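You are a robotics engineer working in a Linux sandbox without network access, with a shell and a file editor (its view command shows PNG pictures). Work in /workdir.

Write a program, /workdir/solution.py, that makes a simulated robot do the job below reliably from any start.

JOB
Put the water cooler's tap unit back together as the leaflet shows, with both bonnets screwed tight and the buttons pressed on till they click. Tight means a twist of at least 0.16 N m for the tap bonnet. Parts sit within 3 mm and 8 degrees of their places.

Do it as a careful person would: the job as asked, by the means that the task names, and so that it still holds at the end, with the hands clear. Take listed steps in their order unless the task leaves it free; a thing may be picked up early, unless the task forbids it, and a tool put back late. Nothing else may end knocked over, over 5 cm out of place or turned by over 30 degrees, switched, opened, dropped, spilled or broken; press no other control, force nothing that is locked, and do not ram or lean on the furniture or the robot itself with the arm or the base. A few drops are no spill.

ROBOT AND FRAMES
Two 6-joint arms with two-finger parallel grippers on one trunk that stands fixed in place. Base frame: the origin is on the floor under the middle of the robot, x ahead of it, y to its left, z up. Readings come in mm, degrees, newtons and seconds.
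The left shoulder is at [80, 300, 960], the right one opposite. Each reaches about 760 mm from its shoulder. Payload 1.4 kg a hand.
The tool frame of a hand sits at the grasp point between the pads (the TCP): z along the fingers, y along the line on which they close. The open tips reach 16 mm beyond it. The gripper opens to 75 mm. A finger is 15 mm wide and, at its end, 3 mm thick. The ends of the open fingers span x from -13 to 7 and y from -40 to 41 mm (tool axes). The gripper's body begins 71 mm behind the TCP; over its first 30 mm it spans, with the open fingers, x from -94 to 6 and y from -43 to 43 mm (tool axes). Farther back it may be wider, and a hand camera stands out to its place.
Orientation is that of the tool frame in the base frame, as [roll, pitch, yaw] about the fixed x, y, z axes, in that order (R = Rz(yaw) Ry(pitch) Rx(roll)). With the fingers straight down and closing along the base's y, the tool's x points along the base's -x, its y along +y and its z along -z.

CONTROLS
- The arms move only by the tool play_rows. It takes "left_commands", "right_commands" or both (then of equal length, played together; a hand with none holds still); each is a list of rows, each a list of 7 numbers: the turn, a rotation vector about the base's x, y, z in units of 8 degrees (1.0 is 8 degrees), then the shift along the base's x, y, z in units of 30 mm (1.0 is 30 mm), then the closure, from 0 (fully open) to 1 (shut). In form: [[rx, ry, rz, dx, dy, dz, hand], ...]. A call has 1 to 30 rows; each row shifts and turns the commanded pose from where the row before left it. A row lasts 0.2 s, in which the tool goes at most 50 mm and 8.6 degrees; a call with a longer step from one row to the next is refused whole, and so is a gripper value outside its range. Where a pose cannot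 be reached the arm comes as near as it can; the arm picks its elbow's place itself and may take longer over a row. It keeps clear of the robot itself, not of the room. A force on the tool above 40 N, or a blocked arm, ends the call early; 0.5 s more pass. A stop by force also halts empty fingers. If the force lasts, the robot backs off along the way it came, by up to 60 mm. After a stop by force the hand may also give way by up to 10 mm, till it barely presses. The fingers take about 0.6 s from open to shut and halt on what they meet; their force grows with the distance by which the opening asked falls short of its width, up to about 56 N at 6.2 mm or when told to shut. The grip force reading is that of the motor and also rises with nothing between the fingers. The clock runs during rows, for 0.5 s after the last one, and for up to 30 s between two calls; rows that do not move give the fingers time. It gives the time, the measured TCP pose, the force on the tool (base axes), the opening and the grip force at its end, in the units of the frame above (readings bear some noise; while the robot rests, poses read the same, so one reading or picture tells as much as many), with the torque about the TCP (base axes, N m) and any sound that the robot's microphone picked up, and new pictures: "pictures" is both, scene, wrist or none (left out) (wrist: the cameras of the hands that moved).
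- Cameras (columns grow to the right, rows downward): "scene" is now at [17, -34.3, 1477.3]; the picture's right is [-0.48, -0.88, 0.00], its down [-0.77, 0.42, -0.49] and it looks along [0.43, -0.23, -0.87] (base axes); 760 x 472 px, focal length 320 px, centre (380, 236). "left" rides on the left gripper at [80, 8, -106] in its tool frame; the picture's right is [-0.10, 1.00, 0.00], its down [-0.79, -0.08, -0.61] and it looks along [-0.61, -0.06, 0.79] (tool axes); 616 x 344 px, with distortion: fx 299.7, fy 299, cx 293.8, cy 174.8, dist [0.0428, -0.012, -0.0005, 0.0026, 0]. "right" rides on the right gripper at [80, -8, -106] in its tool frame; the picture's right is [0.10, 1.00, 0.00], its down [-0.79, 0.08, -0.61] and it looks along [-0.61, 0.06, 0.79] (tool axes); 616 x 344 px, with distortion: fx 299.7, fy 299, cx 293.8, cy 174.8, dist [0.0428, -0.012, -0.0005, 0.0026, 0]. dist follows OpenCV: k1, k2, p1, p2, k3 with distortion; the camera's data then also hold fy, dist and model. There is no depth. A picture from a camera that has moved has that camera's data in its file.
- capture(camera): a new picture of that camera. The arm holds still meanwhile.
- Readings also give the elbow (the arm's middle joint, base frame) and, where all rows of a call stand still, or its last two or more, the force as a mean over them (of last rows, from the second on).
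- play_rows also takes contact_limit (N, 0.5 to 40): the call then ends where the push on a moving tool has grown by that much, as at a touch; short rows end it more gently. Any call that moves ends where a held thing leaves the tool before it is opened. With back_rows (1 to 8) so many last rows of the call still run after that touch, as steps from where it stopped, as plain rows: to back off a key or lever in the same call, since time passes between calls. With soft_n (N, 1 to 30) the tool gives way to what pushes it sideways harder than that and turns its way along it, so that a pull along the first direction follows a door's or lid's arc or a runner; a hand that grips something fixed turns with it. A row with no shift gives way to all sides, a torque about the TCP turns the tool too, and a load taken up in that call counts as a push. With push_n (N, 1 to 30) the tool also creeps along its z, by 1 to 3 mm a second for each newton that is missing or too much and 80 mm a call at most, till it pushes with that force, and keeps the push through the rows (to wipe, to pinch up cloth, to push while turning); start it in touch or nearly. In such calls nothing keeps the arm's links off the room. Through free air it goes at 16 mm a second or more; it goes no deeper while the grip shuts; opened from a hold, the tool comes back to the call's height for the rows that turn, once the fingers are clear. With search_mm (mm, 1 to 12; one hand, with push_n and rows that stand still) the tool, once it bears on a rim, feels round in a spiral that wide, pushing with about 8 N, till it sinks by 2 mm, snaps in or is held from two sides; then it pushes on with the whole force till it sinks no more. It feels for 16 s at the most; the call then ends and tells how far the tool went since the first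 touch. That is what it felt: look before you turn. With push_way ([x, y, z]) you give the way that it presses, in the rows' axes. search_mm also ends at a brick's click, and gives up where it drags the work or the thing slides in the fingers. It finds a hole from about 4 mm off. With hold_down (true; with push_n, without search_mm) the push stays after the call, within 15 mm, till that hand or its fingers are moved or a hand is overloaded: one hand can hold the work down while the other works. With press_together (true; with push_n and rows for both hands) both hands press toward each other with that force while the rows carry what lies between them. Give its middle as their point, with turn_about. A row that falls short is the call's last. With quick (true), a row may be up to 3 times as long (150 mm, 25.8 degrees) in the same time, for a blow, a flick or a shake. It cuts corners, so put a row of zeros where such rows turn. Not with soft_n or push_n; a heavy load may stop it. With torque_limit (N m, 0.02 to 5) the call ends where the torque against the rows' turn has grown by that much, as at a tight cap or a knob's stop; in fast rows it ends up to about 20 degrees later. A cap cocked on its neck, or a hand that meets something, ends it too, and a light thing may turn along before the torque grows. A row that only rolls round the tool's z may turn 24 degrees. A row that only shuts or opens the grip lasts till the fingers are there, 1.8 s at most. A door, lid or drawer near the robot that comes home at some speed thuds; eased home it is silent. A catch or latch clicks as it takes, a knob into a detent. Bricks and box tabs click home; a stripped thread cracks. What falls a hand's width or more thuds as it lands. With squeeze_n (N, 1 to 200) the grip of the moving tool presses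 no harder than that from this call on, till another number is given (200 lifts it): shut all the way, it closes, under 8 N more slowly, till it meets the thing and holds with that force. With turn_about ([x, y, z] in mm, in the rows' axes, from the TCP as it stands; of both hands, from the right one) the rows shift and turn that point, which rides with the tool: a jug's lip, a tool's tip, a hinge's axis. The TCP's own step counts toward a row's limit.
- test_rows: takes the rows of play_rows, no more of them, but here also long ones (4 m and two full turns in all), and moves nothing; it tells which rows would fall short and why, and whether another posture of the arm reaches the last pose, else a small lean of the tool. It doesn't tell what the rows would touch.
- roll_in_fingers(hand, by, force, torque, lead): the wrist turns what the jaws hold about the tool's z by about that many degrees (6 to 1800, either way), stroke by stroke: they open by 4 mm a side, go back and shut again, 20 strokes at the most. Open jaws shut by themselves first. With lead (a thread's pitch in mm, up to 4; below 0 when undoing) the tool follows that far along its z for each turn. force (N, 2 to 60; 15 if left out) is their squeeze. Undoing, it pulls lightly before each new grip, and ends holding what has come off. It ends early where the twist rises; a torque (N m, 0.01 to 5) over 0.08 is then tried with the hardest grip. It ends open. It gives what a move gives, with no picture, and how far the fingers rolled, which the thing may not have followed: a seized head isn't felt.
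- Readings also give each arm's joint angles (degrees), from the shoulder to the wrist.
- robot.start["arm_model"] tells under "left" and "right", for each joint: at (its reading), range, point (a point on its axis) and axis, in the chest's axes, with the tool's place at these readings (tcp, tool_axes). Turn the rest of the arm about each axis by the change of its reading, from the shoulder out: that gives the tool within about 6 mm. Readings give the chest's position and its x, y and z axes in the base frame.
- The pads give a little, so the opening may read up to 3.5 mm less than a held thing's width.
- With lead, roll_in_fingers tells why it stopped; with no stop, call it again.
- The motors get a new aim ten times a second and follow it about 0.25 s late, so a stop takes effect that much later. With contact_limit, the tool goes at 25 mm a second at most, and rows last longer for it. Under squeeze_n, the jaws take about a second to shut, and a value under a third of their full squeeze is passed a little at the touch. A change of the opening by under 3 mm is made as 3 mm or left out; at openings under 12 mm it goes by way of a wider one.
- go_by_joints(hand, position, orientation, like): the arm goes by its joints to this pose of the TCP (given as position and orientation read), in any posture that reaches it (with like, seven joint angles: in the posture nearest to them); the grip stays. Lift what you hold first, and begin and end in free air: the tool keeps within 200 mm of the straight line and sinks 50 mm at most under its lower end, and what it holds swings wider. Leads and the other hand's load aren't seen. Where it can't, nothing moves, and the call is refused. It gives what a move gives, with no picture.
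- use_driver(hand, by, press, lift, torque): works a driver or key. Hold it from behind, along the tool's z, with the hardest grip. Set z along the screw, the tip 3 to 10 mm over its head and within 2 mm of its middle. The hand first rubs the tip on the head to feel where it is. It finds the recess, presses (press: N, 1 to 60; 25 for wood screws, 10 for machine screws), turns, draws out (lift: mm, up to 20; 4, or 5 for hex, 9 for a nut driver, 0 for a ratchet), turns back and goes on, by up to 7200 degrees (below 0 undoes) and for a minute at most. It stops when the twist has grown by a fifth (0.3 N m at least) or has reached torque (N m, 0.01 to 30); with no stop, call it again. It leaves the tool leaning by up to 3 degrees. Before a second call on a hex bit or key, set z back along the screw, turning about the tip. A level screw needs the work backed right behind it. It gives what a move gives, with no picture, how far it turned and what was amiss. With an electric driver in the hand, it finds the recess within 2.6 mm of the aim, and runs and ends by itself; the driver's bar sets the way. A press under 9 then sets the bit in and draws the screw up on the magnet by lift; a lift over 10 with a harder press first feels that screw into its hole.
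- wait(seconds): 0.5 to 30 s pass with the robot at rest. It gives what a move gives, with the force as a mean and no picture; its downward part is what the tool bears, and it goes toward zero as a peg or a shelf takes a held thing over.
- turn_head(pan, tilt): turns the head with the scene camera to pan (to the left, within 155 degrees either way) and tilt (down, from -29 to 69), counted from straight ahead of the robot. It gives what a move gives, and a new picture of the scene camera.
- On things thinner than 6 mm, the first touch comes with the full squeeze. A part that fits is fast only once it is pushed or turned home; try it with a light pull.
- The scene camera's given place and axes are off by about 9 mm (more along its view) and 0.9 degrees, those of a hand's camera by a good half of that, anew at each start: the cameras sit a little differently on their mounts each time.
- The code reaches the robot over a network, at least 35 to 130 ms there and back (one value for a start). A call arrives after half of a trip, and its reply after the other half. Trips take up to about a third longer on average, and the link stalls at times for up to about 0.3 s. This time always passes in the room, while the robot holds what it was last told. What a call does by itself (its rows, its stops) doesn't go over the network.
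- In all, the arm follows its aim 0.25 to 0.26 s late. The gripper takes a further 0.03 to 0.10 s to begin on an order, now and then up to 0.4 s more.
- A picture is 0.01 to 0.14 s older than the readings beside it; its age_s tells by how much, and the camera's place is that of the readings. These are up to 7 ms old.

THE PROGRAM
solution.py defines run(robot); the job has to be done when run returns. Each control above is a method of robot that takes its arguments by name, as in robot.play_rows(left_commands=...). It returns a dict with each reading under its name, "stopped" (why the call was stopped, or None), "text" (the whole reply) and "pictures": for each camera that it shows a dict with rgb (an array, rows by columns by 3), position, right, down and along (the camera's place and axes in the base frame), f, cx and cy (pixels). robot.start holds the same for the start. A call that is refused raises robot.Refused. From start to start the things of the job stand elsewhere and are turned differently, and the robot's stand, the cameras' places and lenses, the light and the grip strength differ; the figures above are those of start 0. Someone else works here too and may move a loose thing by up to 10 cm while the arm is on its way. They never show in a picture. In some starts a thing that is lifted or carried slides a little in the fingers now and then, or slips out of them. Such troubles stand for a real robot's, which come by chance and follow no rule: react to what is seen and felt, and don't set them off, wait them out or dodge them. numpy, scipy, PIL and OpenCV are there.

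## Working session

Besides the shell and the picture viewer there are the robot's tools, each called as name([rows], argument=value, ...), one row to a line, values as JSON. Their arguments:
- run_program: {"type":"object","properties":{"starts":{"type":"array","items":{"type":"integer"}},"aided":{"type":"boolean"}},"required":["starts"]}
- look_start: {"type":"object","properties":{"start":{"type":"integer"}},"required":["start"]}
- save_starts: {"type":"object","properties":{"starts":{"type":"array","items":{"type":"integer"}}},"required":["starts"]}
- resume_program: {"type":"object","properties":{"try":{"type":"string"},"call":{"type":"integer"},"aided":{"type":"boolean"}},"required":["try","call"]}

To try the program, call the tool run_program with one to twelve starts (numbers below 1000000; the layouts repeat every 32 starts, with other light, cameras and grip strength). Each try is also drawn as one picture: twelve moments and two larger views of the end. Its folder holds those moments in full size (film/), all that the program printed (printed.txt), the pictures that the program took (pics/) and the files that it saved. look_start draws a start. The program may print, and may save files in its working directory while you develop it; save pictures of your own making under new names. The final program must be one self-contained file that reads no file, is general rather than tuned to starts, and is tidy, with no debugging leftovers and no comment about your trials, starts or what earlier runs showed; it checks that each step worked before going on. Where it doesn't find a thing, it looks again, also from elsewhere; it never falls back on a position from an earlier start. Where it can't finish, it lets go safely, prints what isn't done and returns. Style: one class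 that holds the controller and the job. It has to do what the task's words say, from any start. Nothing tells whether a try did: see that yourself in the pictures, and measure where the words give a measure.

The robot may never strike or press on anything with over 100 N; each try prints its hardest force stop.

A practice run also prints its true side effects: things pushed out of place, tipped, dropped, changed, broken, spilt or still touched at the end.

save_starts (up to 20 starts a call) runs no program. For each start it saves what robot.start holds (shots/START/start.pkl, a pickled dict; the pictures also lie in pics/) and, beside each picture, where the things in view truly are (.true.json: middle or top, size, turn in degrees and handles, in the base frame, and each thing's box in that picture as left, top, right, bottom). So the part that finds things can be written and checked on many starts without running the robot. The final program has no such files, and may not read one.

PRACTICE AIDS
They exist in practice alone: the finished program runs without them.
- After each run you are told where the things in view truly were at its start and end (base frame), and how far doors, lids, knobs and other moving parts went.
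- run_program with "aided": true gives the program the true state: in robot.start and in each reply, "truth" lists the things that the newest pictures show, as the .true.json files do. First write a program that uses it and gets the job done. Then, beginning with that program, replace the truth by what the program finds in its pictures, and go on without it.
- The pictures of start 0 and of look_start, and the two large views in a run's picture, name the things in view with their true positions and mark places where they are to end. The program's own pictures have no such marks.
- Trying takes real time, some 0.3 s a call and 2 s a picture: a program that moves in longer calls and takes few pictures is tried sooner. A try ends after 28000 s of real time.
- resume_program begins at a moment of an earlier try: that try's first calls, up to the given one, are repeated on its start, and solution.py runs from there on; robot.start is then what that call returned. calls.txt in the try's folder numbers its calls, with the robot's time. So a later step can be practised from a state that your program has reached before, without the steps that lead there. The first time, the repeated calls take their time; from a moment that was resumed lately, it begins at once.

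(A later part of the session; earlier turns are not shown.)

View /tmp/a.png

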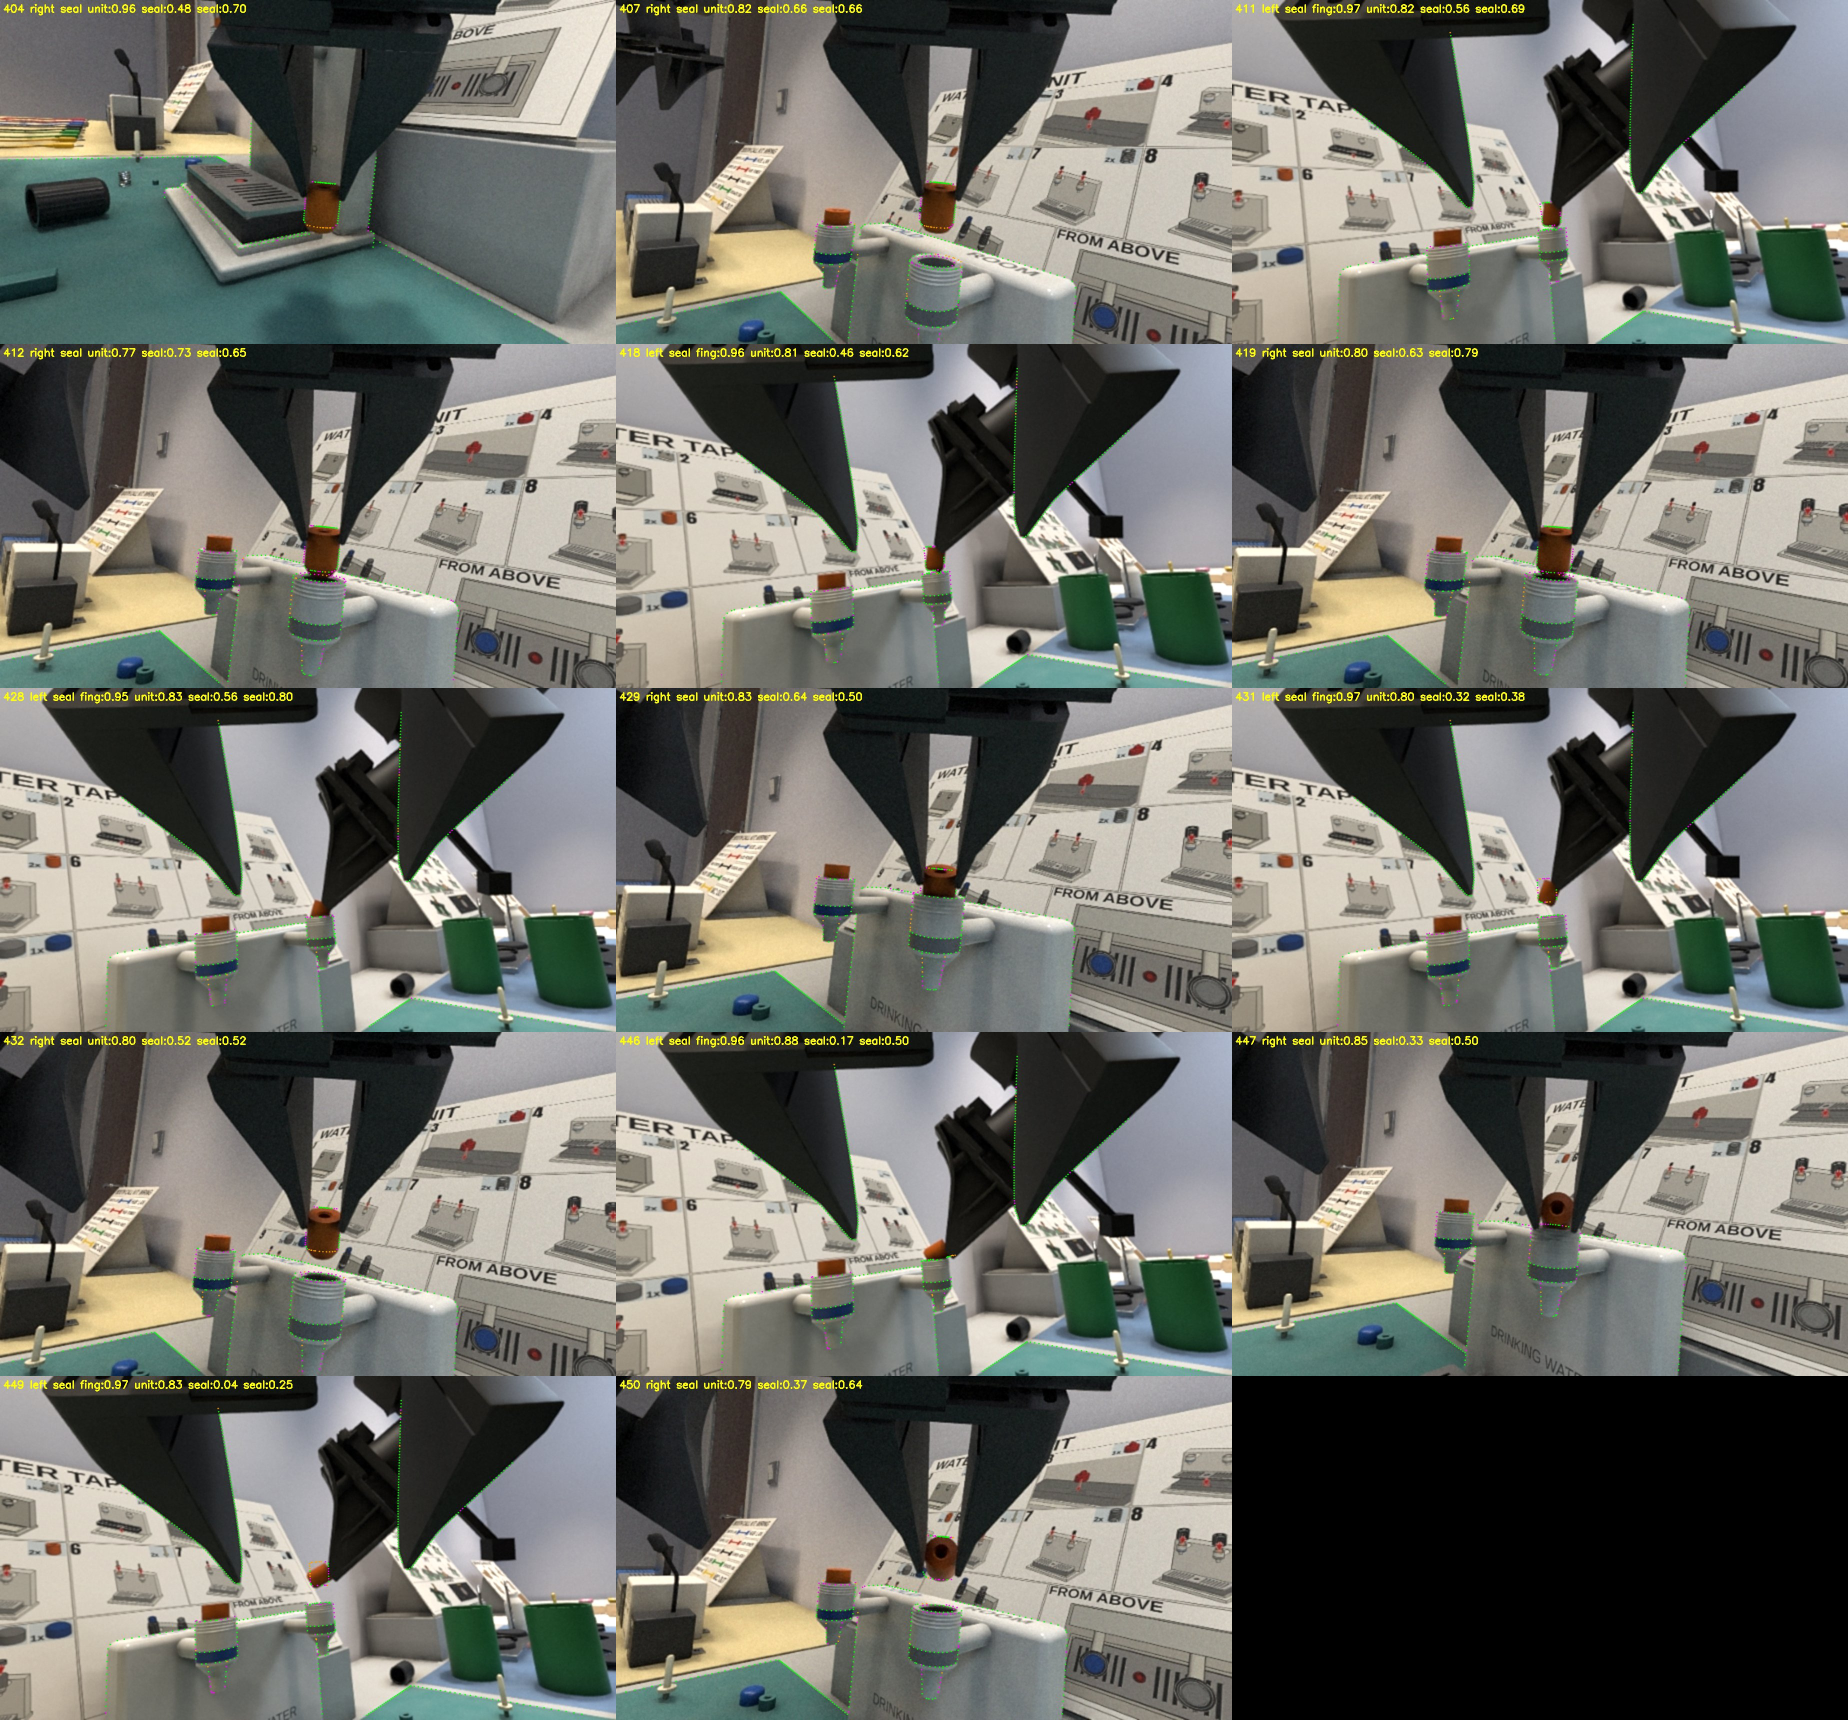

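```bash
cd /workdir; export OMP_NUM_THREADS=1 OPENBLAS_NUM_THREADS=1; rm -f /tmp/a.png; python3 dev/om.py 048_start429 393,396,398,404,473,474,477,478,484,485,488,489 3 0.5; cat src/c_see.py
```

```text
856 (1376, 1848, 3)


class TapUnitJob:
    """Controller and job. One Kalman filter holds the arms' errors and every thing's pose."""

    def __init__(self, robot):
        self.robot, self.placed, self.surveyed, self.leeway, self.setbacks = robot, {}, False, 0, []
        self.set_up_beliefs(robot.start)
        self.set_up_motion(robot.start)

    # ------------------------------------------------------------ what is known

    def set_up_beliefs(self, start):
        self.state, self.doubt, self.things = np.zeros(0), np.zeros((0, 0)), []
        self.head = self.add_thing('head', None, None, np.eye(4), [0] * 7)
        self.eye = self.add_thing('scene', None, self.head, np.eye(4), [0.8 * DEG] * 3 + [7, 7, 10, 0.006])
        self.add_thing('plate', MOUNT_PLATE, None, np.eye(4), [0] * 7)
        self.mat = self.add_thing('mat', MAT, None, shift(390, 0, TABLE), [0] * 7)
        self.unit = self.add_thing('unit', UNIT, self.mat, np.eye(4), [0] * 7)
        for frame, corners in SURROUNDINGS:
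            self.things.append(SimpleNamespace(name='room', model=shape([corners]), parent=self.mat, frame=frame,
                                               known=True, states=self.head.states, arm=False))
        self.parts = [self.add_thing(name, SHAPES[name.split()[-1]], self.mat, np.eye(4), [0] * 7) for name in PARTS]
        for part in self.parts:
            part.kind, part.known, part.doubted = part.name.split()[-1], False, False
            part.home, part.drags, part.misses, part.lead = None, 0, [], 0
        self.hands = [self.add_hand(name, side, start) for name, side in zip(HANDS, (1, -1))]

    def add_states(self, spreads):
        first, count = len(self.state), len(spreads)
        self.state = np.r_[self.state, np.zeros(count)]
        self.doubt = np.pad(self.doubt, (0, count))
        self.doubt[first:, first:] = np.diag(np.square(spreads))
        return np.arange(first, first + count)

    def add_thing(self, name, model, parent, frame, spreads):
        """Its states: turn and shift in the parent's axes, and the error of its size or lens."""
        thing = SimpleNamespace(name=name, model=model, parent=parent, frame=frame, known=model is not None,
                                states=self.add_states(spreads), arm=False)
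        self.things.append(thing)
        return thing

    def add_hand(self, name, side, start):
        """Its states: each joint's fixed error, its drift with the posture, and the shoulder's shift."""
        hand = SimpleNamespace(name=name, side=side, shoulder=np.array([60, 300 * side, 960.0]), arm=True, held=None,
                               states=self.add_states([*JOINT_ERROR, *DRIFT, 2, 2, 2]))
        frames, link = forward(hand.shoulder, TRUED_POSTURE), np.eye(15)
        link[12:, :6] = -joint_twists(frames, frames[-1, :3, 3])[3:]
        own = np.ix_(hand.states, hand.states)
        self.doubt[own] = link @ self.doubt[own] @ link.T
        reading = self.tool_reading(hand, start)
        hand.joints, hand.opening, hand.lash = backward(hand.shoulder, reading), start[name + '_opening'], 0
        mount = inverse(reading) @ camera_pose(start['pictures'][name])
        hand.mount = mount
        hand.camera = self.add_thing(name, None, hand, mount, [0.5 * DEG] * 3 + [4, 4, 5.5, 0.004])
        hand.fingers = [self.add_thing('finger', model, hand, np.eye(4), [0, 0, 0, 0, 0.15, 0, 0])
                        for model in FINGERS]
        for model in (PALM, STALK):
            self.add_thing('body', model, hand, np.eye(4), [0] * 7)
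        self.note_posture(hand, reading, hand.opening)
        return hand

    @staticmethod
    def tool_reading(hand, reply):
        axes = Rotation.from_euler('xyz', reply[hand.name + '_orientation'], degrees=True).as_matrix()
        return pose(axes, reply[hand.name + '_position'])

    def note_posture(self, hand, reading, opening):
        joints = backward(hand.shoulder, reading)
        if np.isnan(joints).any():
            joints = hand.joints
        moved = np.abs(joints - hand.joints)
        keep = np.exp(-np.linalg.norm(moved) / (60 * DEG) - 0.04 * np.minimum(moved / (0.3 * DEG), 1))
        drift = hand.states[6:12]
        self.state[drift] *= keep
        self.doubt[drift] *= keep[:, None]
        self.doubt[:, drift] *= keep
        self.doubt[drift, drift] += (1 - keep ** 2) * DRIFT ** 2
        frames = forward(hand.shoulder, joints)
        hand.lash = (hand.lash + hand.joints - joints).clip(-BACKLASH, BACKLASH)
        hand.joints, hand.opening = joints, opening
        hand.flex = -FLEX * joint_twists(frames, carry(frames[-1], HAND_MASS_CENTRE))[5]
        for finger, side in zip(hand.fingers, (1, -1)):
            finger.frame = shift(y=side * opening / 2)

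    def joint_error(self, hand):
        return self.state[hand.states[:6]] + self.state[hand.states[6:12]] + hand.flex + hand.lash

    def true_joints(self, hand):
        return hand.joints + self.joint_error(hand)

    def base(self, hand):
        return hand.shoulder + self.state[hand.states[12:]]

    def links(self, hand, joints=None):
        return forward(self.base(hand), self.true_joints(hand) if joints is None else joints)

    def where(self, thing):
        if thing is None:
            return np.eye(4)
        if thing.arm:
            return self.links(thing)[-1]
        return self.where(thing.parent) @ self.local(thing)

    def local(self, thing):
        change = self.state[thing.states]
        return pose(turn(change[:3]) @ thing.frame, thing.frame[:3, 3] + change[3:6])

    def twists(self, thing):
        """How a thing's true pose changes with the states."""
        if thing is None:
            return np.zeros((6, len(self.state)))
        if thing.arm:
            out = self.twists(None)
            out[:, thing.states[:12]] = np.tile(joint_twists(self.links(thing), 0), 2)
            out[3:, thing.states[12:]] = np.eye(3)
            return out
        out, axes = self.twists(thing.parent), self.where(thing.parent)[:3, :3]
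        out[:3, thing.states[:3]] = out[3:, thing.states[3:6]] = axes
        out[3:, thing.states[:3]] = skew(self.where(thing)[:3, 3]) @ axes
        return out

    def put(self, thing, parent, frame, turns, shifts, about=None):
        """Believe afresh that a thing is at this world pose and rides with this parent."""
        thing.parent, thing.frame, thing.known = parent, inverse(self.where(parent)) @ frame, True
        self.state[thing.states] = self.doubt[thing.states] = self.doubt[:, thing.states] = 0
        self.loosen(thing, turns, shifts, about)

    def loosen(self, thing, turns, shifts, about=None):
        """Adds doubt in the parent's frame: turns in degrees about a point, and shifts. A round part has no spin."""
        spread = np.eye(6)
        if about is not None:
            spread[3:, :3] = skew(about - self.local(thing)[:3, 3])
        spread = spread * np.r_[np.ones(3) * turns * DEG, np.ones(3) * shifts]
        if thing.model.radius < 50:
            axis = self.local(thing)[:3, 2]
            spread[:3] -= np.outer(axis, axis @ spread[:3])
        self.doubt[np.ix_(thing.states[:6], thing.states[:6])] += spread @ spread.T

    # ------------------------------------------------------------ fitting models to pictures

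    def open_view(self, name, picture):
        if name == 'scene':
            camera, self.head.frame = self.eye, camera_pose(picture)
        else:
            hand = self.hands[HANDS.index(name)]
            camera = hand.camera
            self.note_posture(hand, camera_pose(picture) @ inverse(hand.mount), hand.opening)
        return SimpleNamespace(camera=camera, rgb=picture['rgb'], given=lens_of(picture),
                               image=edge_image(picture['rgb']), maps={})

    def lens(self, view):
        zoom = 1 + self.state[view.camera.states[6]]
        return SimpleNamespace(**{**vars(view.given), 'focal': view.given.focal * zoom})

    def pixels(self, view, points):
        local = carry(inverse(self.where(view.camera)), np.reshape(points, (-1, 3)))
        return np.where(local[:, 2:] > 15, project(self.lens(view), local), -100)

    def covered(self, view, points, owner=None):
        """Which world points lie behind a known thing or an arm."""
        eye, out = self.where(view.camera)[:3, 3], np.zeros(len(points), bool)
        for thing in self.things:
            if thing.known and not (thing.model is STALK and thing.parent is view.camera.parent):
                back = inverse(self.where(thing))
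                margin = -0.25 if thing is owner else 0.8
                out[~out] = hidden(thing.model.walls, carry(back, eye), carry(back, points[~out]), margin)
        for hand in self.hands:
            if view.camera is not hand.camera:
                rays, centres = (eye - points)[:, None], arm_balls(self.links(hand))
                along = (((centres - points[:, None]) * rays).sum(2) / (rays ** 2).sum(2)).clip(0, 1)
                miss = np.linalg.norm(points[:, None] + along[..., None] * rays - centres, axis=2)
                out |= (miss < ARM_BALLS[:, 4]).any(1)
        return out

    def trace(self, view, thing):
        """Edge points of a thing that the picture should show."""
        frame, lens = self.where(thing), self.lens(view)
        placed = inverse(self.where(view.camera)) @ frame
        marks = outline(thing.model, lens, placed, 2.5 if thing.model.radius < 80 else 4.0)
        points = carry(frame, marks.points)
        marks = subset(marks, in_picture(lens, self.pixels(view, points), 4) & (points[:, 2] > TABLE - 3))
        return subset(marks, ~self.covered(view, carry(frame, marks.points), thing))

    def linearise(self, traces):
        """Pixels and normals of traced edges, and how they move: pixels = rates @ gains @ states."""
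        pixels, normals, rates, gains = [], [], [], []
        for number, (view, thing, marks) in enumerate(traces):
            frame, lens = self.where(thing), self.lens(view)
            swell = (marks.points - thing.model.middle) @ frame[:3, :3].T / thing.model.radius
            points = carry(frame, marks.points) + swell * self.state[thing.states[6]]
            here, moves = self.pixels(view, points), pixel_rates(lens, self.where(view.camera), points)
            normal = unit(self.pixels(view, points + 0.1 * marks.way @ frame[:3, :3].T) - here)[:, ::-1] * [1, -1]
            rate = np.zeros((len(points), 2, 8 * len(traces)))
            own = [moves, moves[..., 3:] @ swell[..., None], here - lens.centre]
            rate[:, :, 8 * number:8 * number + 8] = np.dstack(own)
            gain = np.vstack([self.twists(thing) - self.twists(view.camera), np.zeros((2, len(self.state)))])
            gain[6, thing.states[6]] = gain[7, view.camera.states[6]] = 1
            for pile, item in zip((pixels, normals, rates, gains), (here, normal, rate, gain)):
                pile.append(item)
        return [np.concatenate(pile) for pile in (pixels, normals, rates, gains)]

    def trace_all(self, views, group):
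        """The traces of all things in all pictures, and for each point the number of its trace."""
        traces = [(view, thing, self.trace(view, thing)) for view, thing in product(views, group)]
        traces = [trace for trace in traces if len(trace[2].points)]
        return traces, np.repeat(np.arange(len(traces)), [len(marks.points) for _, _, marks in traces])

    @staticmethod
    def blurred_maps(view, blur):
        if not view.maps:
            view.maps[0] = np.array(edge_maps(view.image), np.float16)
        if blur not in view.maps:
            view.maps[blur] = np.array([(cv2.GaussianBlur(m, (0, 0), blur) - cv2.blur(m, (8 * blur + 1,) * 2))
                                        * np.sqrt(blur) for m in view.maps[0].astype(np.float32)], np.float16)
        return view.maps[blur]

    def search(self, views, group, random):
        """Anneal random guesses over all that the doubt allows; gives the best change of state."""
        traces, owners = self.trace_all(views, group)
        if len(owners) < 12:
            return 0
        pixels, normals, rates, gains = self.linearise(traces)
        some = np.linspace(0, len(pixels) - 1, min(len(pixels), 220)).astype(int)
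        pixels, rates, owners = pixels[some], rates[some], owners[some]
        bins = np.round(np.arctan2(normals[some, 1], normals[some, 0]) * 8 / np.pi).astype(int) % 8
        values, vectors = np.linalg.eigh(self.doubt)
        root = vectors * np.sqrt(values.clip(0))
        moves, sizes, ways = np.linalg.svd(rates.reshape(2 * len(pixels), -1) @ gains @ root, full_matrices=False)
        count = min(int((sizes > 0.8 * np.sqrt(len(pixels))).sum()), 8)
        if not count:
            return 0
        moves, spread = (moves * sizes)[:, :count].T.astype(np.float32), sizes[:count] / np.sqrt(len(pixels))
        guesses = 1.2 * random.standard_normal((int(np.clip(60 * np.prod(spread.clip(1.5) / 1.5), 400, 8000)), count))
        for blur in (4, 4, 4, 2, 2, 2, 1, 1, 1)[0 if spread[0] > 6 else 4:]:
            spots = (pixels + 0.5 + (guesses @ moves).reshape(len(guesses), -1, 2)).astype(int)
            merit = 0
            for number, (view, _, _) in enumerate(traces):
                column, row = spots[:, owners == number].clip(0, view.given.size - 1).T
                edges = self.blurred_maps(view, blur)[bins[owners == number, None], row, column]
                merit += edges.sum(0, float) / len(pixels)
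            best = guesses[np.argsort(0.002 * (guesses ** 2).sum(1) - merit)[:15 * blur]]
            step = np.minimum(0.6 * blur / spread, 0.6)
            guesses = np.vstack([best, np.repeat(best, 20, 0) + step * random.standard_normal((20 * len(best), count))])
        return root @ ways[:count].T @ best[0]

    def refine(self, views, group, prior, reaches):
        """Pulls the state onto the nearest edges. Gives the share of them found and the doubt removed."""
        traces, owners = self.trace_all(views, group)
        if len(owners) < 12:
            return SimpleNamespace(support=-1, state=prior)
        for reach in reaches:
            pixels, normals, rates, gains = self.linearise(traces)
            offsets, strength = np.hstack([
                find_edges(view.image, pixels[owners == number], normals[owners == number], reach)
                for number, (view, _, _) in enumerate(traces)])
            rates, spread = np.einsum('na,nak->nk', normals, rates), self.doubt @ gains.T
            wanted, left = offsets + rates @ gains @ (self.state - prior), offsets
            trust = strength ** 4 / (strength ** 4 + 2.5 ** 4) / 0.5 ** 2 / (1 + np.bincount(owners) / 30)[owners]
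            for scale in (reach / 2, reach / 3, reach / 3):
                weighted = rates.T * trust / (1 + (left / scale) ** 2) ** 2
                gain = spread @ np.linalg.inv(np.eye(len(gains)) + weighted @ rates @ gains @ spread)
                self.state = prior + gain @ weighted @ wanted
                left = wanted - rates @ gains @ (self.state - prior)
        return SimpleNamespace(support=np.mean((np.abs(left) < 0.8) & (strength > 1.6)), state=self.state,
                               learnt=gain @ weighted @ rates @ spread.T)

    def fit(self, views, group, need=0.55, tries=1):
        """Matches things to pictures and learns from them if the share of edges found reaches need.

        Returns that share, or -1 where the pictures can't show them.
        """
        sizes = [thing.states[6] for thing in group]
        self.state[sizes] = self.doubt[sizes] = self.doubt[:, sizes] = 0
        self.doubt[sizes, sizes] = 0.25 ** 2
        prior, matches = self.state, []
        for attempt in range(tries):
            start = best.state if attempt % 3 else prior
            self.state = start
            self.state = start + self.search(views, group, np.random.default_rng(attempt))
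            matches.append(self.refine(views, group, prior, (6, 5, 4, 3, 3, 2, 1.6)[0 if attempt % 2 else 4:]))
            best = max(matches, key=lambda match: match.support)
            if best.support > 0.82:
                break
        self.state = prior
        if best.support >= need:
            self.state = best.state
            self.doubt -= (best.learnt + best.learnt.T) / 2
        return best.support
```

View /tmp/a.png

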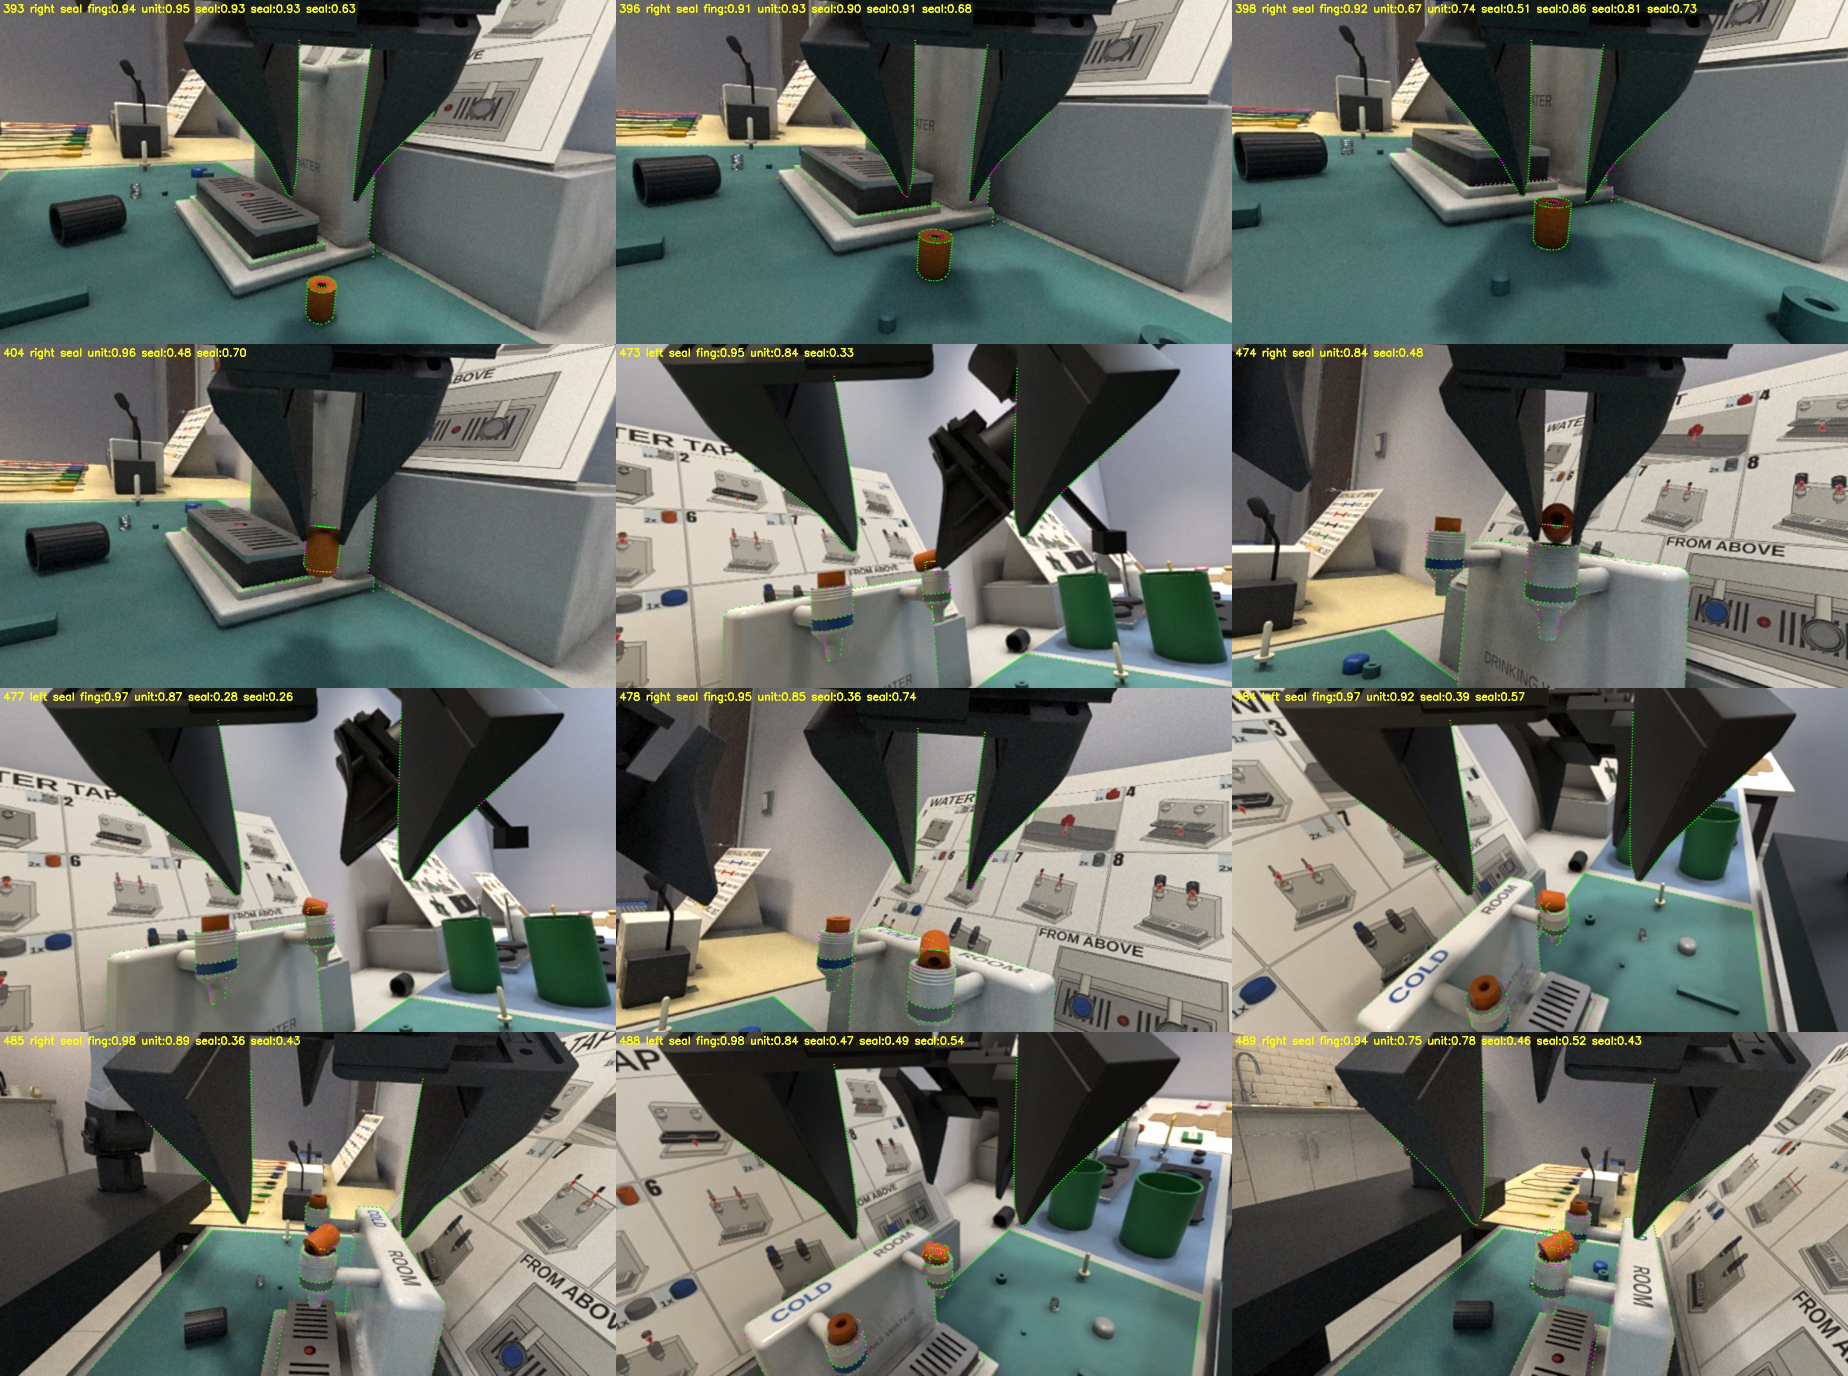

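```bash
cd /workdir; cat src/e_find.py; cat src/e_plan.py
```

```text
    # ------------------------------------------------------------ finding things

    def find_mat(self, view):
        """Places the mat where its outline holds the most teal. Returns whether its edges fit there."""
        x, y = np.mgrid[0:1000:4, -800:800:4]
        pixels = self.pixels(view, np.dstack([x, y, np.full(x.shape, TABLE)])).reshape(*x.shape, 2)
        red, green, blue = np.moveaxis(sample(np.log(view.rgb.astype(np.float32) + 5), pixels), -1, 0)
        teal = (green - red > 0.2) & (np.abs(blue - green) < 0.6 * (green - red))
        size = np.ptp(MAT.corners, axis=0)[1::-1] / 4
        score = cv2.blur(teal.astype(np.float32), tuple(size.round().astype(int)), borderType=cv2.BORDER_CONSTANT)
        best = np.unravel_index(score.argmax(), x.shape)
        frame = shift(x[best] - MAT.middle[0], y[best], TABLE)
        self.put(self.mat, None, frame, (0, 0, 0.05), (12, 12, 0))
        self.put(self.unit, self.mat, frame, (0, 0, 0.1), (0.4, 0.4, 0))
        return score.max() > 0.3 and self.fit([view], [self.unit, self.mat], 0.6, 4) >= 0.6

    def chart(self, view, floor=0):
        """Keeps a picture for searching: its camera's place over the mat, and what it shows at a floor's height."""
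        mat, cells = self.where(self.mat), CHART + floor * Z
        view.back, view.lens, view.floor = inverse(self.where(view.camera)) @ mat, self.lens(view), floor
        pixels = self.pixels(view, carry(mat, cells)).reshape(*CHART.shape[:2], 2)
        free = in_picture(view.lens, pixels[1::3, 1::3], 3)
        free[free] = ~self.covered(view, carry(mat, cells[1::3, 1::3][free]))
        free = cv2.erode(free.astype(np.uint8), None)
        free = cv2.resize(free, CHART.shape[1::-1], interpolation=cv2.INTER_NEAREST) > 0
        red, green, blue = cv2.split(np.log(cv2.GaussianBlur(view.rgb.astype(np.float32), (0, 0), 0.7) + 5))
        view.colours = cv2.merge([(red + green + blue) / 3, red - green, blue - (red + green) / 2])
        view.chart = sample(view.colours, pixels)
        on_mat = free & (np.abs(CHART - MAT.middle) < np.ptp(MAT.corners, axis=0) / 2 + 20 * Z).all(2)
        if on_mat.sum() > 300:
            view.camera.teal = np.median(view.chart[on_mat], axis=0)
        view.colours, view.chart = view.colours - view.camera.teal, view.chart - view.camera.teal
        sight = inverse(view.back)[:3, 3] - cells
        view.weight = free * unit(sight)[..., 2] ** 4 * 1e5 / (sight ** 2).sum(2)
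        return view

    @staticmethod
    def colour_misfit(colours, part):
        *colour, spread = COLOURS[part.name]
        return (((colours - np.float32(colour)) / np.float32([0.5, spread, spread])) ** 2).sum(-1)

    def candidates(self, views, part, rest, allowed):
        """Poses at which the part's footprint has its colour and stands out from what is round it."""
        weight = sum(view.weight for view in views)
        chart = sum(view.chart * view.weight[..., None] for view in views)
        chart = (chart / (weight[..., None] + 1e-9)).astype(np.float32)
        half, lying = int(part.model.radius / CELL) + 6, abs(rest[2, 2]) < 0.9
        yaws = np.arange(0, 180, 6 if part.model.radius > 50 else 20 if lying else 180) * DEG
        scores, seen = [], (weight > 0).astype(np.float32)
        for yaw in yaws:
            footprint = np.zeros((2 * half + 1,) * 2, np.float32)
            corners = carry(turn(Z * yaw) @ rest, part.model.corners)[:, 1::-1] / CELL + half
            cv2.fillConvexPoly(footprint, cv2.convexHull(corners.round().astype(np.int32)), 1)
            margin = cv2.dilate(footprint, None, iterations=5) - cv2.dilate(footprint, None)
            kernels = cv2.erode(footprint, None), margin
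            inside, around = (cv2.filter2D(chart, -1, k) / (cv2.filter2D(seen, -1, k)[..., None] + 1) for k in kernels)
            contrast = np.linalg.norm((inside - around) * np.float32([0.6, 1, 1]), axis=2)
            scores.append(np.sqrt(contrast) / (1 + self.colour_misfit(inside, part) / 8))
        score, best = np.max(scores, axis=0) * allowed * seen, np.argmax(scores, axis=0)
        peaks = np.argwhere((score == cv2.dilate(score, None, iterations=5)) & (score > 0))
        peaks = peaks[np.argsort(-score[tuple(peaks.T)])[:12]]
        return [shift(*CHART[i, k, :2]) @ turn(Z * (yaws[best[i, k]] + flip)) @ rest
                for i, k in peaks for flip in (0, np.pi)[:1 + lying]]

    def verify(self, views, part, frame, stages=((2.0, 3, 2), (0.7, 3, 1))):
        """Slides a pose to where the part's edges fit all pictures best. Gives its merit and that pose.

        Each stage has a stride, a number of strides to either side and a blur. A plain sighting has a merit over 1.
        """
        model = part.model
        inner = np.vstack([0.55 * piece.corners + 0.45 * piece.middle for piece in model.pieces])
        turns = (-1, -0.5, 0, 0.5, 1) if abs(frame[2, 2]) < 0.9 or model.radius > 50 else (0,)
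        for stride, count, blur in stages:
            middle, span = carry(frame, model.middle), range(-count, count + 1)
            steps = np.array(list(product(turns, span, span))) * [3 / model.radius, 1, 1] * stride
            merits, total, misfit, reach = np.zeros(len(steps)), 0.15, 0, int(stride * count / CELL)
            cells = tuple(slice(max(index - reach, 0), index + reach + 1) for index in chart_cell(middle))
            for view in sorted(views, key=lambda view: -view.weight[cells].max())[:5]:
                weight, placed = np.sqrt(view.weight[cells].max()), view.back @ frame
                if not weight:
                    break
                marks = outline(model, view.lens, placed, max(2, model.radius / 10))
                marks = subset(marks, ~hidden(model.walls, inverse(placed)[:3, 3], marks.points, -0.25))
                pixels, ahead = (project(view.lens, carry(placed, marks.points + k * marks.way)) for k in (0, 0.1))
                bins = np.round(azimuth((ahead - pixels).T) * 8 / np.pi + 4).astype(int) % 8
                camera = shift(*-middle) @ inverse(view.back)
                moves = pixel_rates(view.lens, camera, carry(frame, marks.points) - middle)[..., 2:5] @ steps.T
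                spots = (pixels + 0.5 + moves.transpose(2, 0, 1)).astype(int).clip(0, view.lens.size - 1)
                merits += weight * self.blurred_maps(view, blur)[bins, spots[..., 1], spots[..., 0]].mean(1, float)
                colour = np.median(sample(view.colours, project(view.lens, carry(placed, inner))), axis=0)
                misfit += weight * min(self.colour_misfit(colour, part), 12 if len(views) > 1 else 30)
                total += weight
            yaw, dx, dy = steps[merits.argmax()]
            frame = shift(*middle + [dx, dy, 0]) @ turn(Z * yaw) @ shift(*-middle) @ frame
        return merits.max() / (total + misfit / 8) / (0.035 if model.radius > 50 else 0.06), frame

    def search_area(self, floor):
        """Cells of the chart where a lost part may lie: on the free table, or on a higher floor in the drip tray."""
        coarse = CHART[::2, ::2].reshape(-1, 3)
        if floor:
            allowed = (np.abs(carry(inverse(self.local(self.unit)), coarse))[:, :2] < (40, 90)).all(1)
        else:
            taken = np.array([bounds(inverse(self.where(self.mat)) @ self.where(thing), piece.corners)
                              for thing in self.things if thing.known for piece in thing.model.pieces])
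            free = np.all([distances(box[None], coarse)[0] > 5 for box in taken], axis=0)
            allowed = free & (coarse[:, 0] > TABLE_EDGE)
        return allowed.reshape(CHART[::2, ::2].shape[:2]).repeat(2, 0).repeat(2, 1)

    def locate(self, views, part, rests):
        """Looks for a part in charted pictures. Gives the two likeliest poses, each after its merit."""
        part.known, part.lead, floor = False, 0, views[0].floor
        allowed = self.search_area(floor)
        found = [self.verify(views, part, frame)
                 for rest in rests for frame in self.candidates(views, part, rest, allowed)]
        if max((merit for merit, _ in found), default=0) < 1.6 and part.model.radius < 30:
            tiles = CHART[8::17, 8::17][cv2.dilate(allowed.astype(np.uint8), None, iterations=8)[8::17, 8::17] > 0]
            likely = [carry(frame, part.model.middle) for _, frame in sorted(found, key=lambda match: -match[0])[:6]]
            for rest in rests if floor else rests[:1]:
                lying = abs(rest[2, 2]) < 0.9
                spots = likely if lying and not floor else tiles
                for (x, y, _), yaw in product(spots, range(0, 360, 30 if lying else 360)):
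                    rough = self.verify(views, part, shift(x, y) @ turn(Z * yaw * DEG) @ rest, ((2.5, 7, 2),))[1]
                    found.append(self.verify(views, part, rough, ((0.8, 3, 1),)))
        best = []
        for merit, frame in sorted(found, key=lambda match: -match[0]):
            middle = carry(frame, part.model.middle)
            cell, misses = chart_cell(middle), sum(np.linalg.norm(middle - miss) < 12 for miss in part.misses)
            if allowed[cell] and merit > 0.45 and misses < 3 and len(best) < 2:
                best.append((merit, self.where(self.mat) @ frame))
                cv2.circle(allowed.view(np.uint8), (int(cell[1]), int(cell[0])), 15, 0, -1)
        return best

    def lay(self, part, frame, turns, shifts):
        """Believes that a part lies on the table at this pose."""
        middle = carry(inverse(self.where(self.mat)) @ frame, part.model.middle)
        self.put(part, self.mat, frame, (0, 0, turns), (shifts, shifts, 0.3), middle)

    def confirm(self, view, part, frame, rests):
        """Tries a part's ways of lying round a likely place on a fresh picture. Returns whether one fits."""
        spot, options = carry(frame, part.model.middle) * [1, 1, 0] + TABLE * Z, [frame]
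        for rest in rests:
            yaws = range(0, 360, 30) if abs(rest[2, 2]) < 0.9 else (0,)
            options += [shift(*spot) @ turn(Z * yaw * DEG) @ rest for yaw in yaws if part.model.radius < 50]
        supports = []
        for option in options:
            self.lay(part, option, 10, 5)
            supports.append(self.fit([view], [part], np.inf))
        self.lay(part, options[np.argmax(supports)], 10, 5)
        if part.kind == 'grille' or view.floor:
            self.loosen(part, (6, 6, 0), (0, 0, 4 if part.kind == 'grille' else 2))
        need = self.least_support(part) + 0.12
        fits = self.fit([view], [part], need, 3) >= need
        others = [self.middle(other) for other in self.parts
                  if other.known and other.parent is self.mat and other is not part]
        part.known = (fits and self.verify([view], part, self.local(part), ((0.7, 1, 1),))[0] > 0.9
                      and all(np.linalg.norm(self.middle(part) - other) > 8 for other in others))
        return part.known

    def bottom(self, part):
        """Height of a part's lowest point over the table."""
        return carry(self.where(part), part.model.corners)[:, 2].min() - TABLE

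    def middle(self, thing):
        return carry(self.where(thing), thing.model.middle)

    # ------------------------------------------------------------ choosing grasps

    def rate_pose(self, hand, frame, opening, obstacles):
        """How much room and reach a tool pose leaves; None where it has too little."""
        joints = backward(self.base(hand), frame)
        spare = self.spare(hand, joints, frame)
        if spare < 2:
            return None
        points = self.hand_points(opening)
        tips = points[:, 3] == 0
        tip = self.clearance(hand, joints, points[tips], obstacles, 4) + self.leeway / 3
        body = self.clearance(hand, joints, points[~tips], obstacles, 14) + self.leeway if tip > 0.5 else 0
        if body < 1:
            return None
        elbow = np.interp(joints[2] / DEG, (24, 38, 55, 142, 160), (11, 2, 0, 0, 9))
        strain = 1.5 * joints[4] ** 2 + 0.5 * joints[5] ** 2 + elbow
        failed = sum(np.abs(frame - tried)[:3, :3].max() < 0.2 and np.linalg.norm(frame - tried) < 25
                     for tried in self.setbacks)
        blind = hidden(MOUNT_PLATE.walls, carry(frame, hand.mount[:3, 3]), carry(frame, [PAD]), 3)[0]
        return tip + 2 * np.sqrt(body) + 1.5 * np.sqrt(min(spare, 16)) - strain - 4 * (failed + blind)

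    def rate_poses(self, hand, frames, opening, obstacles):
        """The ratings of several poses, or None if one of them won't do."""
        ratings = []
        for frame in frames:
            ratings.append(self.rate_pose(hand, frame, opening, obstacles))
            if ratings[-1] is None:
                return None
        return ratings

    @staticmethod
    def backed_off(tool, distance):
        """A tool pose drawn back between straight up and along the fingers."""
        return shift(*distance * unit(Z - tool[:3, 2])) @ tool

    def best_spin(self, hand, poses, hold, opening, rise, obstacles, twist=0):
        """Best of a part's poses for a grasp, with room to come, go and twist: its rating and that pose."""
        rated = [(self.rate_pose(hand, frame @ hold, opening, obstacles), frame)
                 for frame in poses if (frame @ hold)[2, 2] < 0.2]
        for rating, frame in sorted((entry for entry in rated if entry[0] is not None), key=lambda entry: -entry[0]):
            tool = frame @ hold
            steps = (shift(z=rise) @ tool, self.backed_off(tool, 20), self.backed_off(tool, 50),
                     frame @ turn(-Z * twist) @ hold)
            ratings = self.rate_poses(hand, steps, opening, obstacles)
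            if ratings:
                return min(rating, ratings[0] + 1), frame
        return None

    def equal_poses(self, part, frame):
        step = 180 if part.model.radius > 50 else 5 if self.leeway else 10
        return [frame @ turn(Z * spin * DEG) for spin in range(0, 360, step)]

    def ways_to_take(self, part, frame, bank=0):
        """Rating and spun pose by hand and grasp, for a part that lies at frame.

        With bank, the hand may come tipped sideways; the part rights itself between the closing pads.
        """
        ways = {}
        for hand in self.hands:
            obstacles = self.obstacles(hand, [part])
            for number, grasp in enumerate(GRASPS[part.kind]):
                poses = self.equal_poses(part, frame)
                for spun, angle in product(poses, (bank, -bank) if bank else ()):
                    pad, axis = carry(spun @ grasp.hold, PAD), unit(np.cross((spun @ grasp.hold)[:3, 1], Z))
                    poses.append(shift(*pad) @ turn(axis * angle * DEG) @ shift(*-pad) @ spun)
                best = self.best_spin(hand, poses, grasp.hold, grasp.width + 2 * self.gap(), 15, obstacles)
                if best:
                    ways[hand.name, number] = best
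        return ways

    def gap(self):
        return GAP - self.leeway / 3

    def ways_to_seat(self, part, side):
        """The same for its seat. What goes under the taps may be brought with its far side raised."""
        ways, home = {}, self.where(self.unit) @ seat(part.kind, side)
        edge, rise = part.model.corners[part.model.corners[:, 2] < 1, 0].max(), SEATS[part.kind][1] + 5
        for hand in self.hands:
            obstacles = self.obstacles(hand, [part])
            for tilt in TILTS.get(part.kind, (0,)):
                frame = home @ shift(-edge) @ turn(-Y * tilt * DEG) @ shift(edge)
                for number, grasp in enumerate(GRASPS[part.kind]):
                    best = self.best_spin(hand, self.equal_poses(part, frame), grasp.hold, grasp.width + 6, rise,
                                          obstacles, 20 * DEG * (part.kind == 'bonnet'))
                    if best and tilt and self.body_room(hand, best[1] @ grasp.hold, grasp.width + 6, obstacles) < 8:
                        continue
                    if best and best[0] - tilt / 4 > ways.get((hand.name, number), (-99,))[0]:
                        ways[hand.name, number] = best[0] - tilt / 4, best[1]
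        return ways

    def body_room(self, hand, frame, opening, obstacles):
        points = self.hand_points(opening)
        return self.clearance(hand, backward(self.base(hand), frame), points[points[:, 3] > 0], obstacles, 14)

    def best_move(self, part, sources, targets, side=None):
        """The carry that suits both ends best, or None. It ends at a seat, or with no side on the mat."""
        moves = []
        for name, number in sorted(sources.keys() & targets.keys()):
            (first, source), (last, target) = sources[name, number], targets[name, number]
            grasp = GRASPS[part.kind][number]
            moves.append(SimpleNamespace(
                part=part, hand=self.hands[HANDS.index(name)], grasp=grasp, number=number, side=side, guide=None,
                spin=inverse(self.where(part)) @ source, aside=np.eye(4), toe=np.zeros(3), end=0, pull=None,
                target=inverse(self.where(self.mat if side is None else self.unit)) @ target,
                rating=min(first, last) + 0.2 * (first + last) + grasp.merit))
        return max(moves, key=lambda move: move.rating, default=None)

    def free_rests(self, part):
        """Poses in which a part can be laid down on the mat, clear of everything else: a few far apart, then more."""
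        mat, long = self.where(self.mat), part.model.radius > 50
        obstacles = np.array([PLATE_ROOM] + [bounds(self.where(thing), piece.corners) for thing in self.things
                                             if thing.known and thing is not part for piece in thing.model.pieces])
        grid = np.array([[x, y, 8] for x in range(-180, 20, 20) for y in range(-340, 341, 20)], float)
        room = np.minimum(distances(obstacles, carry(mat, grid)).min(0), part.model.radius + 60)
        if part.home is not None:
            yield mat @ part.home
        for spacing, count, offset in ((130, 4, 0), (35, 30 * long, 20)):
            merit = room - 0.08 * np.linalg.norm(carry(mat, grid)[:, :2] - [400, 0], axis=1)
            for _ in range(count):
                spot = grid[merit.argmax()]
                merit[np.linalg.norm(grid - spot, axis=1) < spacing] = -np.inf
                for rest in RESTS[part.kind]:
                    for yaw in range(offset, 180 if long else 360, 45 if long or abs(rest[2, 2]) < 0.9 else 360):
                        frame = mat @ shift(*spot[:2]) @ turn(Z * yaw * DEG) @ rest
                        points = carry(frame, self.skins[part.kind])
                        if points[:, 2].min() < TABLE + 3 and distances(obstacles, points).min() > 12:
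                            yield frame

    def plan_stop(self, hand):
        """A carry that lays down what a hand holds, or None."""
        part, held = hand.held, {(hand.name, hand.move.number): (20, np.eye(4))}
        for self.leeway, frame in product((0, 3), self.free_rests(part)):
            stop = self.best_move(part, held, self.ways_to_take(part, frame))
            if stop:
                return stop
        return None

    def plan_detour(self, part, sources, targets):
        """First carry of a way to the seat over one or two stops on the mat, or None."""
        stops, options = [], []
        for frame in self.free_rests(part):
            ways = self.ways_to_take(part, frame)
            first, last = self.best_move(part, sources, ways), self.best_move(part, ways, targets)
            stops.append((first, ways, last))
            if first and last:
                options.append((min(first.rating, last.rating), first))
            if len(options) > 5 or options and options[-1][0] > 17 - len(stops) / 6:
                break
        if not options:
            for (first, ways, _), (_, others, last) in product(stops, stops):
                between = first and last and self.best_move(part, ways, others)
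                if between:
                    options.append((min(first.rating, between.rating, last.rating), first))
        return max(options, key=lambda option: option[0], default=(0, None))[1]

    def ways_to_hook(self, part, pull):
        """Poses that put one fingertip just over a part's rear edge, from where it can sink and pull."""
        frame, way = self.where(part), unit(pull)
        surface, middle = carry(frame, self.skins[part.kind]), carry(frame, part.model.middle)
        edge = np.r_[(middle + 0.8 * way * ((surface - middle) @ way).min())[:2], surface[:, 2].max()]
        sink = shift(z=-0.15 * np.ptp(surface[:, 2]))
        for hand in self.hands:
            obstacles = self.obstacles(hand, [part])
            for lean, swing, roll, side in product(DRAG_LEANS, range(-45, 46, 5), (-10, 0, 10), (1, -1)):
                axes = tool_axes(azimuth(edge - hand.shoulder) + swing * DEG, lean * DEG, roll * DEG)
                corners = carry(axes, FINGERS[side < 0].pieces[0].corners + side * DRAG_OPENING / 2 * Y)
                tool = pose(axes, edge - corners[corners[:, 2] < corners[:, 2].min() + 0.5].mean(0))
                steps = [shift(*share * pull) @ sink @ tool for share in (0, 0.3, 0.6, 1)] + [self.backed_off(tool, 50)]
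                rating = abs(way @ axes[:3, 1]) < 0.6 and self.rate_poses(hand, steps, DRAG_OPENING, obstacles)
                if rating:
                    yield SimpleNamespace(part=part, hand=hand, pull=pull, sink=sink, rating=min(rating),
                                          hold=inverse(frame) @ shift(z=2) @ tool, tip=carry(inverse(tool), edge))

    def plan_drag(self, part):
        """A way to draw a hemmed-in or far part into the open, or None."""
        frame, things, options = self.where(part), self.obstacles(self.hands[0], [part])[1:], []
        surface = carry(frame, self.skins[part.kind])
        for length, way in product((40, 75), ring(1, 0, 12)):
            room = [distances(things, surface + step * way).min() for step in range(0, length + 1, 5)]
            if min(room) > min(room[0] - 1.5, 4) and room[-1] > 12:
                ratings = [rating for rating, _ in self.ways_to_take(part, shift(*length * way) @ frame).values()]
                options.append((np.mean(sorted(ratings + [0] * 3)[-3:]) - length / 20, length * way))
        for merit, pull in sorted(options, key=lambda option: -option[0]):
            drag = merit > 8 and max(self.ways_to_hook(part, pull), key=lambda drag: drag.rating, default=None)
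            if drag:
                return drag
        return None

    def plan(self, parts, side):
        """The next carry towards getting one of these parts onto its seat. Failing that a drag, or a tight carry."""
        bank, options = BANKS.get(parts[0].kind, 0), []
        for self.leeway, bank, penalty in ((0, 0, 0), (0, bank, 2), (3, bank, 7)):
            targets = self.ways_to_seat(parts[0], side)
            sources = [self.ways_to_take(part, self.where(part), bank) for part in parts]
            moves = [self.best_move(part, ways, targets, side) for part, ways in zip(parts, sources)]
            move = max(filter(None, moves), key=lambda move: move.rating, default=None)
            for part, ways in zip(parts, sources):
                move = move or (ways and self.plan_detour(part, ways, targets))
            if move:
                options.append((move.rating - penalty, self.leeway, move))
                if move.rating > 9:
                    break
            for part, ways in zip(parts, sources):
                hemmed = not options or max((rating for rating, _ in ways.values()), default=0) < 9
                drag = penalty and hemmed and part.parent is self.mat and part.drags < 4 and self.plan_drag(part)
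                if drag:
                    return drag
        for part in parts:
            part.known = bool(options) or part.parent is self.unit
        self.insist(options, f'found no way to grasp the {parts[0].name} and seat it')
        _, self.leeway, move = max(options, key=lambda option: option[0])
        return move

    def plan_strokes(self, part):
        """Hand, grasp and range of spins with which an upright bonnet can be turned farthest."""
        frame, spins, options = shift(*self.where(part)[:3, 3]), np.arange(-120, 121, 5) * DEG, []
        for hand in self.hands:
            obstacles = self.obstacles(hand, [part])
            for grasp in (grasp for grasp in GRASPS[part.kind] if 50 <= grasp.lean <= 80):
                tools = [frame @ turn(Z * spin) @ grasp.hold for spin in spins]
                ratings = np.array([self.rate_pose(hand, tool, STROKE_OPENING, obstacles) or 0 for tool in tools])
                for low, count in product(range(len(spins)), range(4, 19, 2)):
                    span = ratings[low:low + count + 1]
                    if len(span) > count and span.min() > 8:
                        options.append((count + span.min() + grasp.merit, hand, grasp, spins[low + count], spins[low]))
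        self.insist(options, 'found no room to turn the bonnet')
        return max(options, key=lambda option: option[0])[1:]
```

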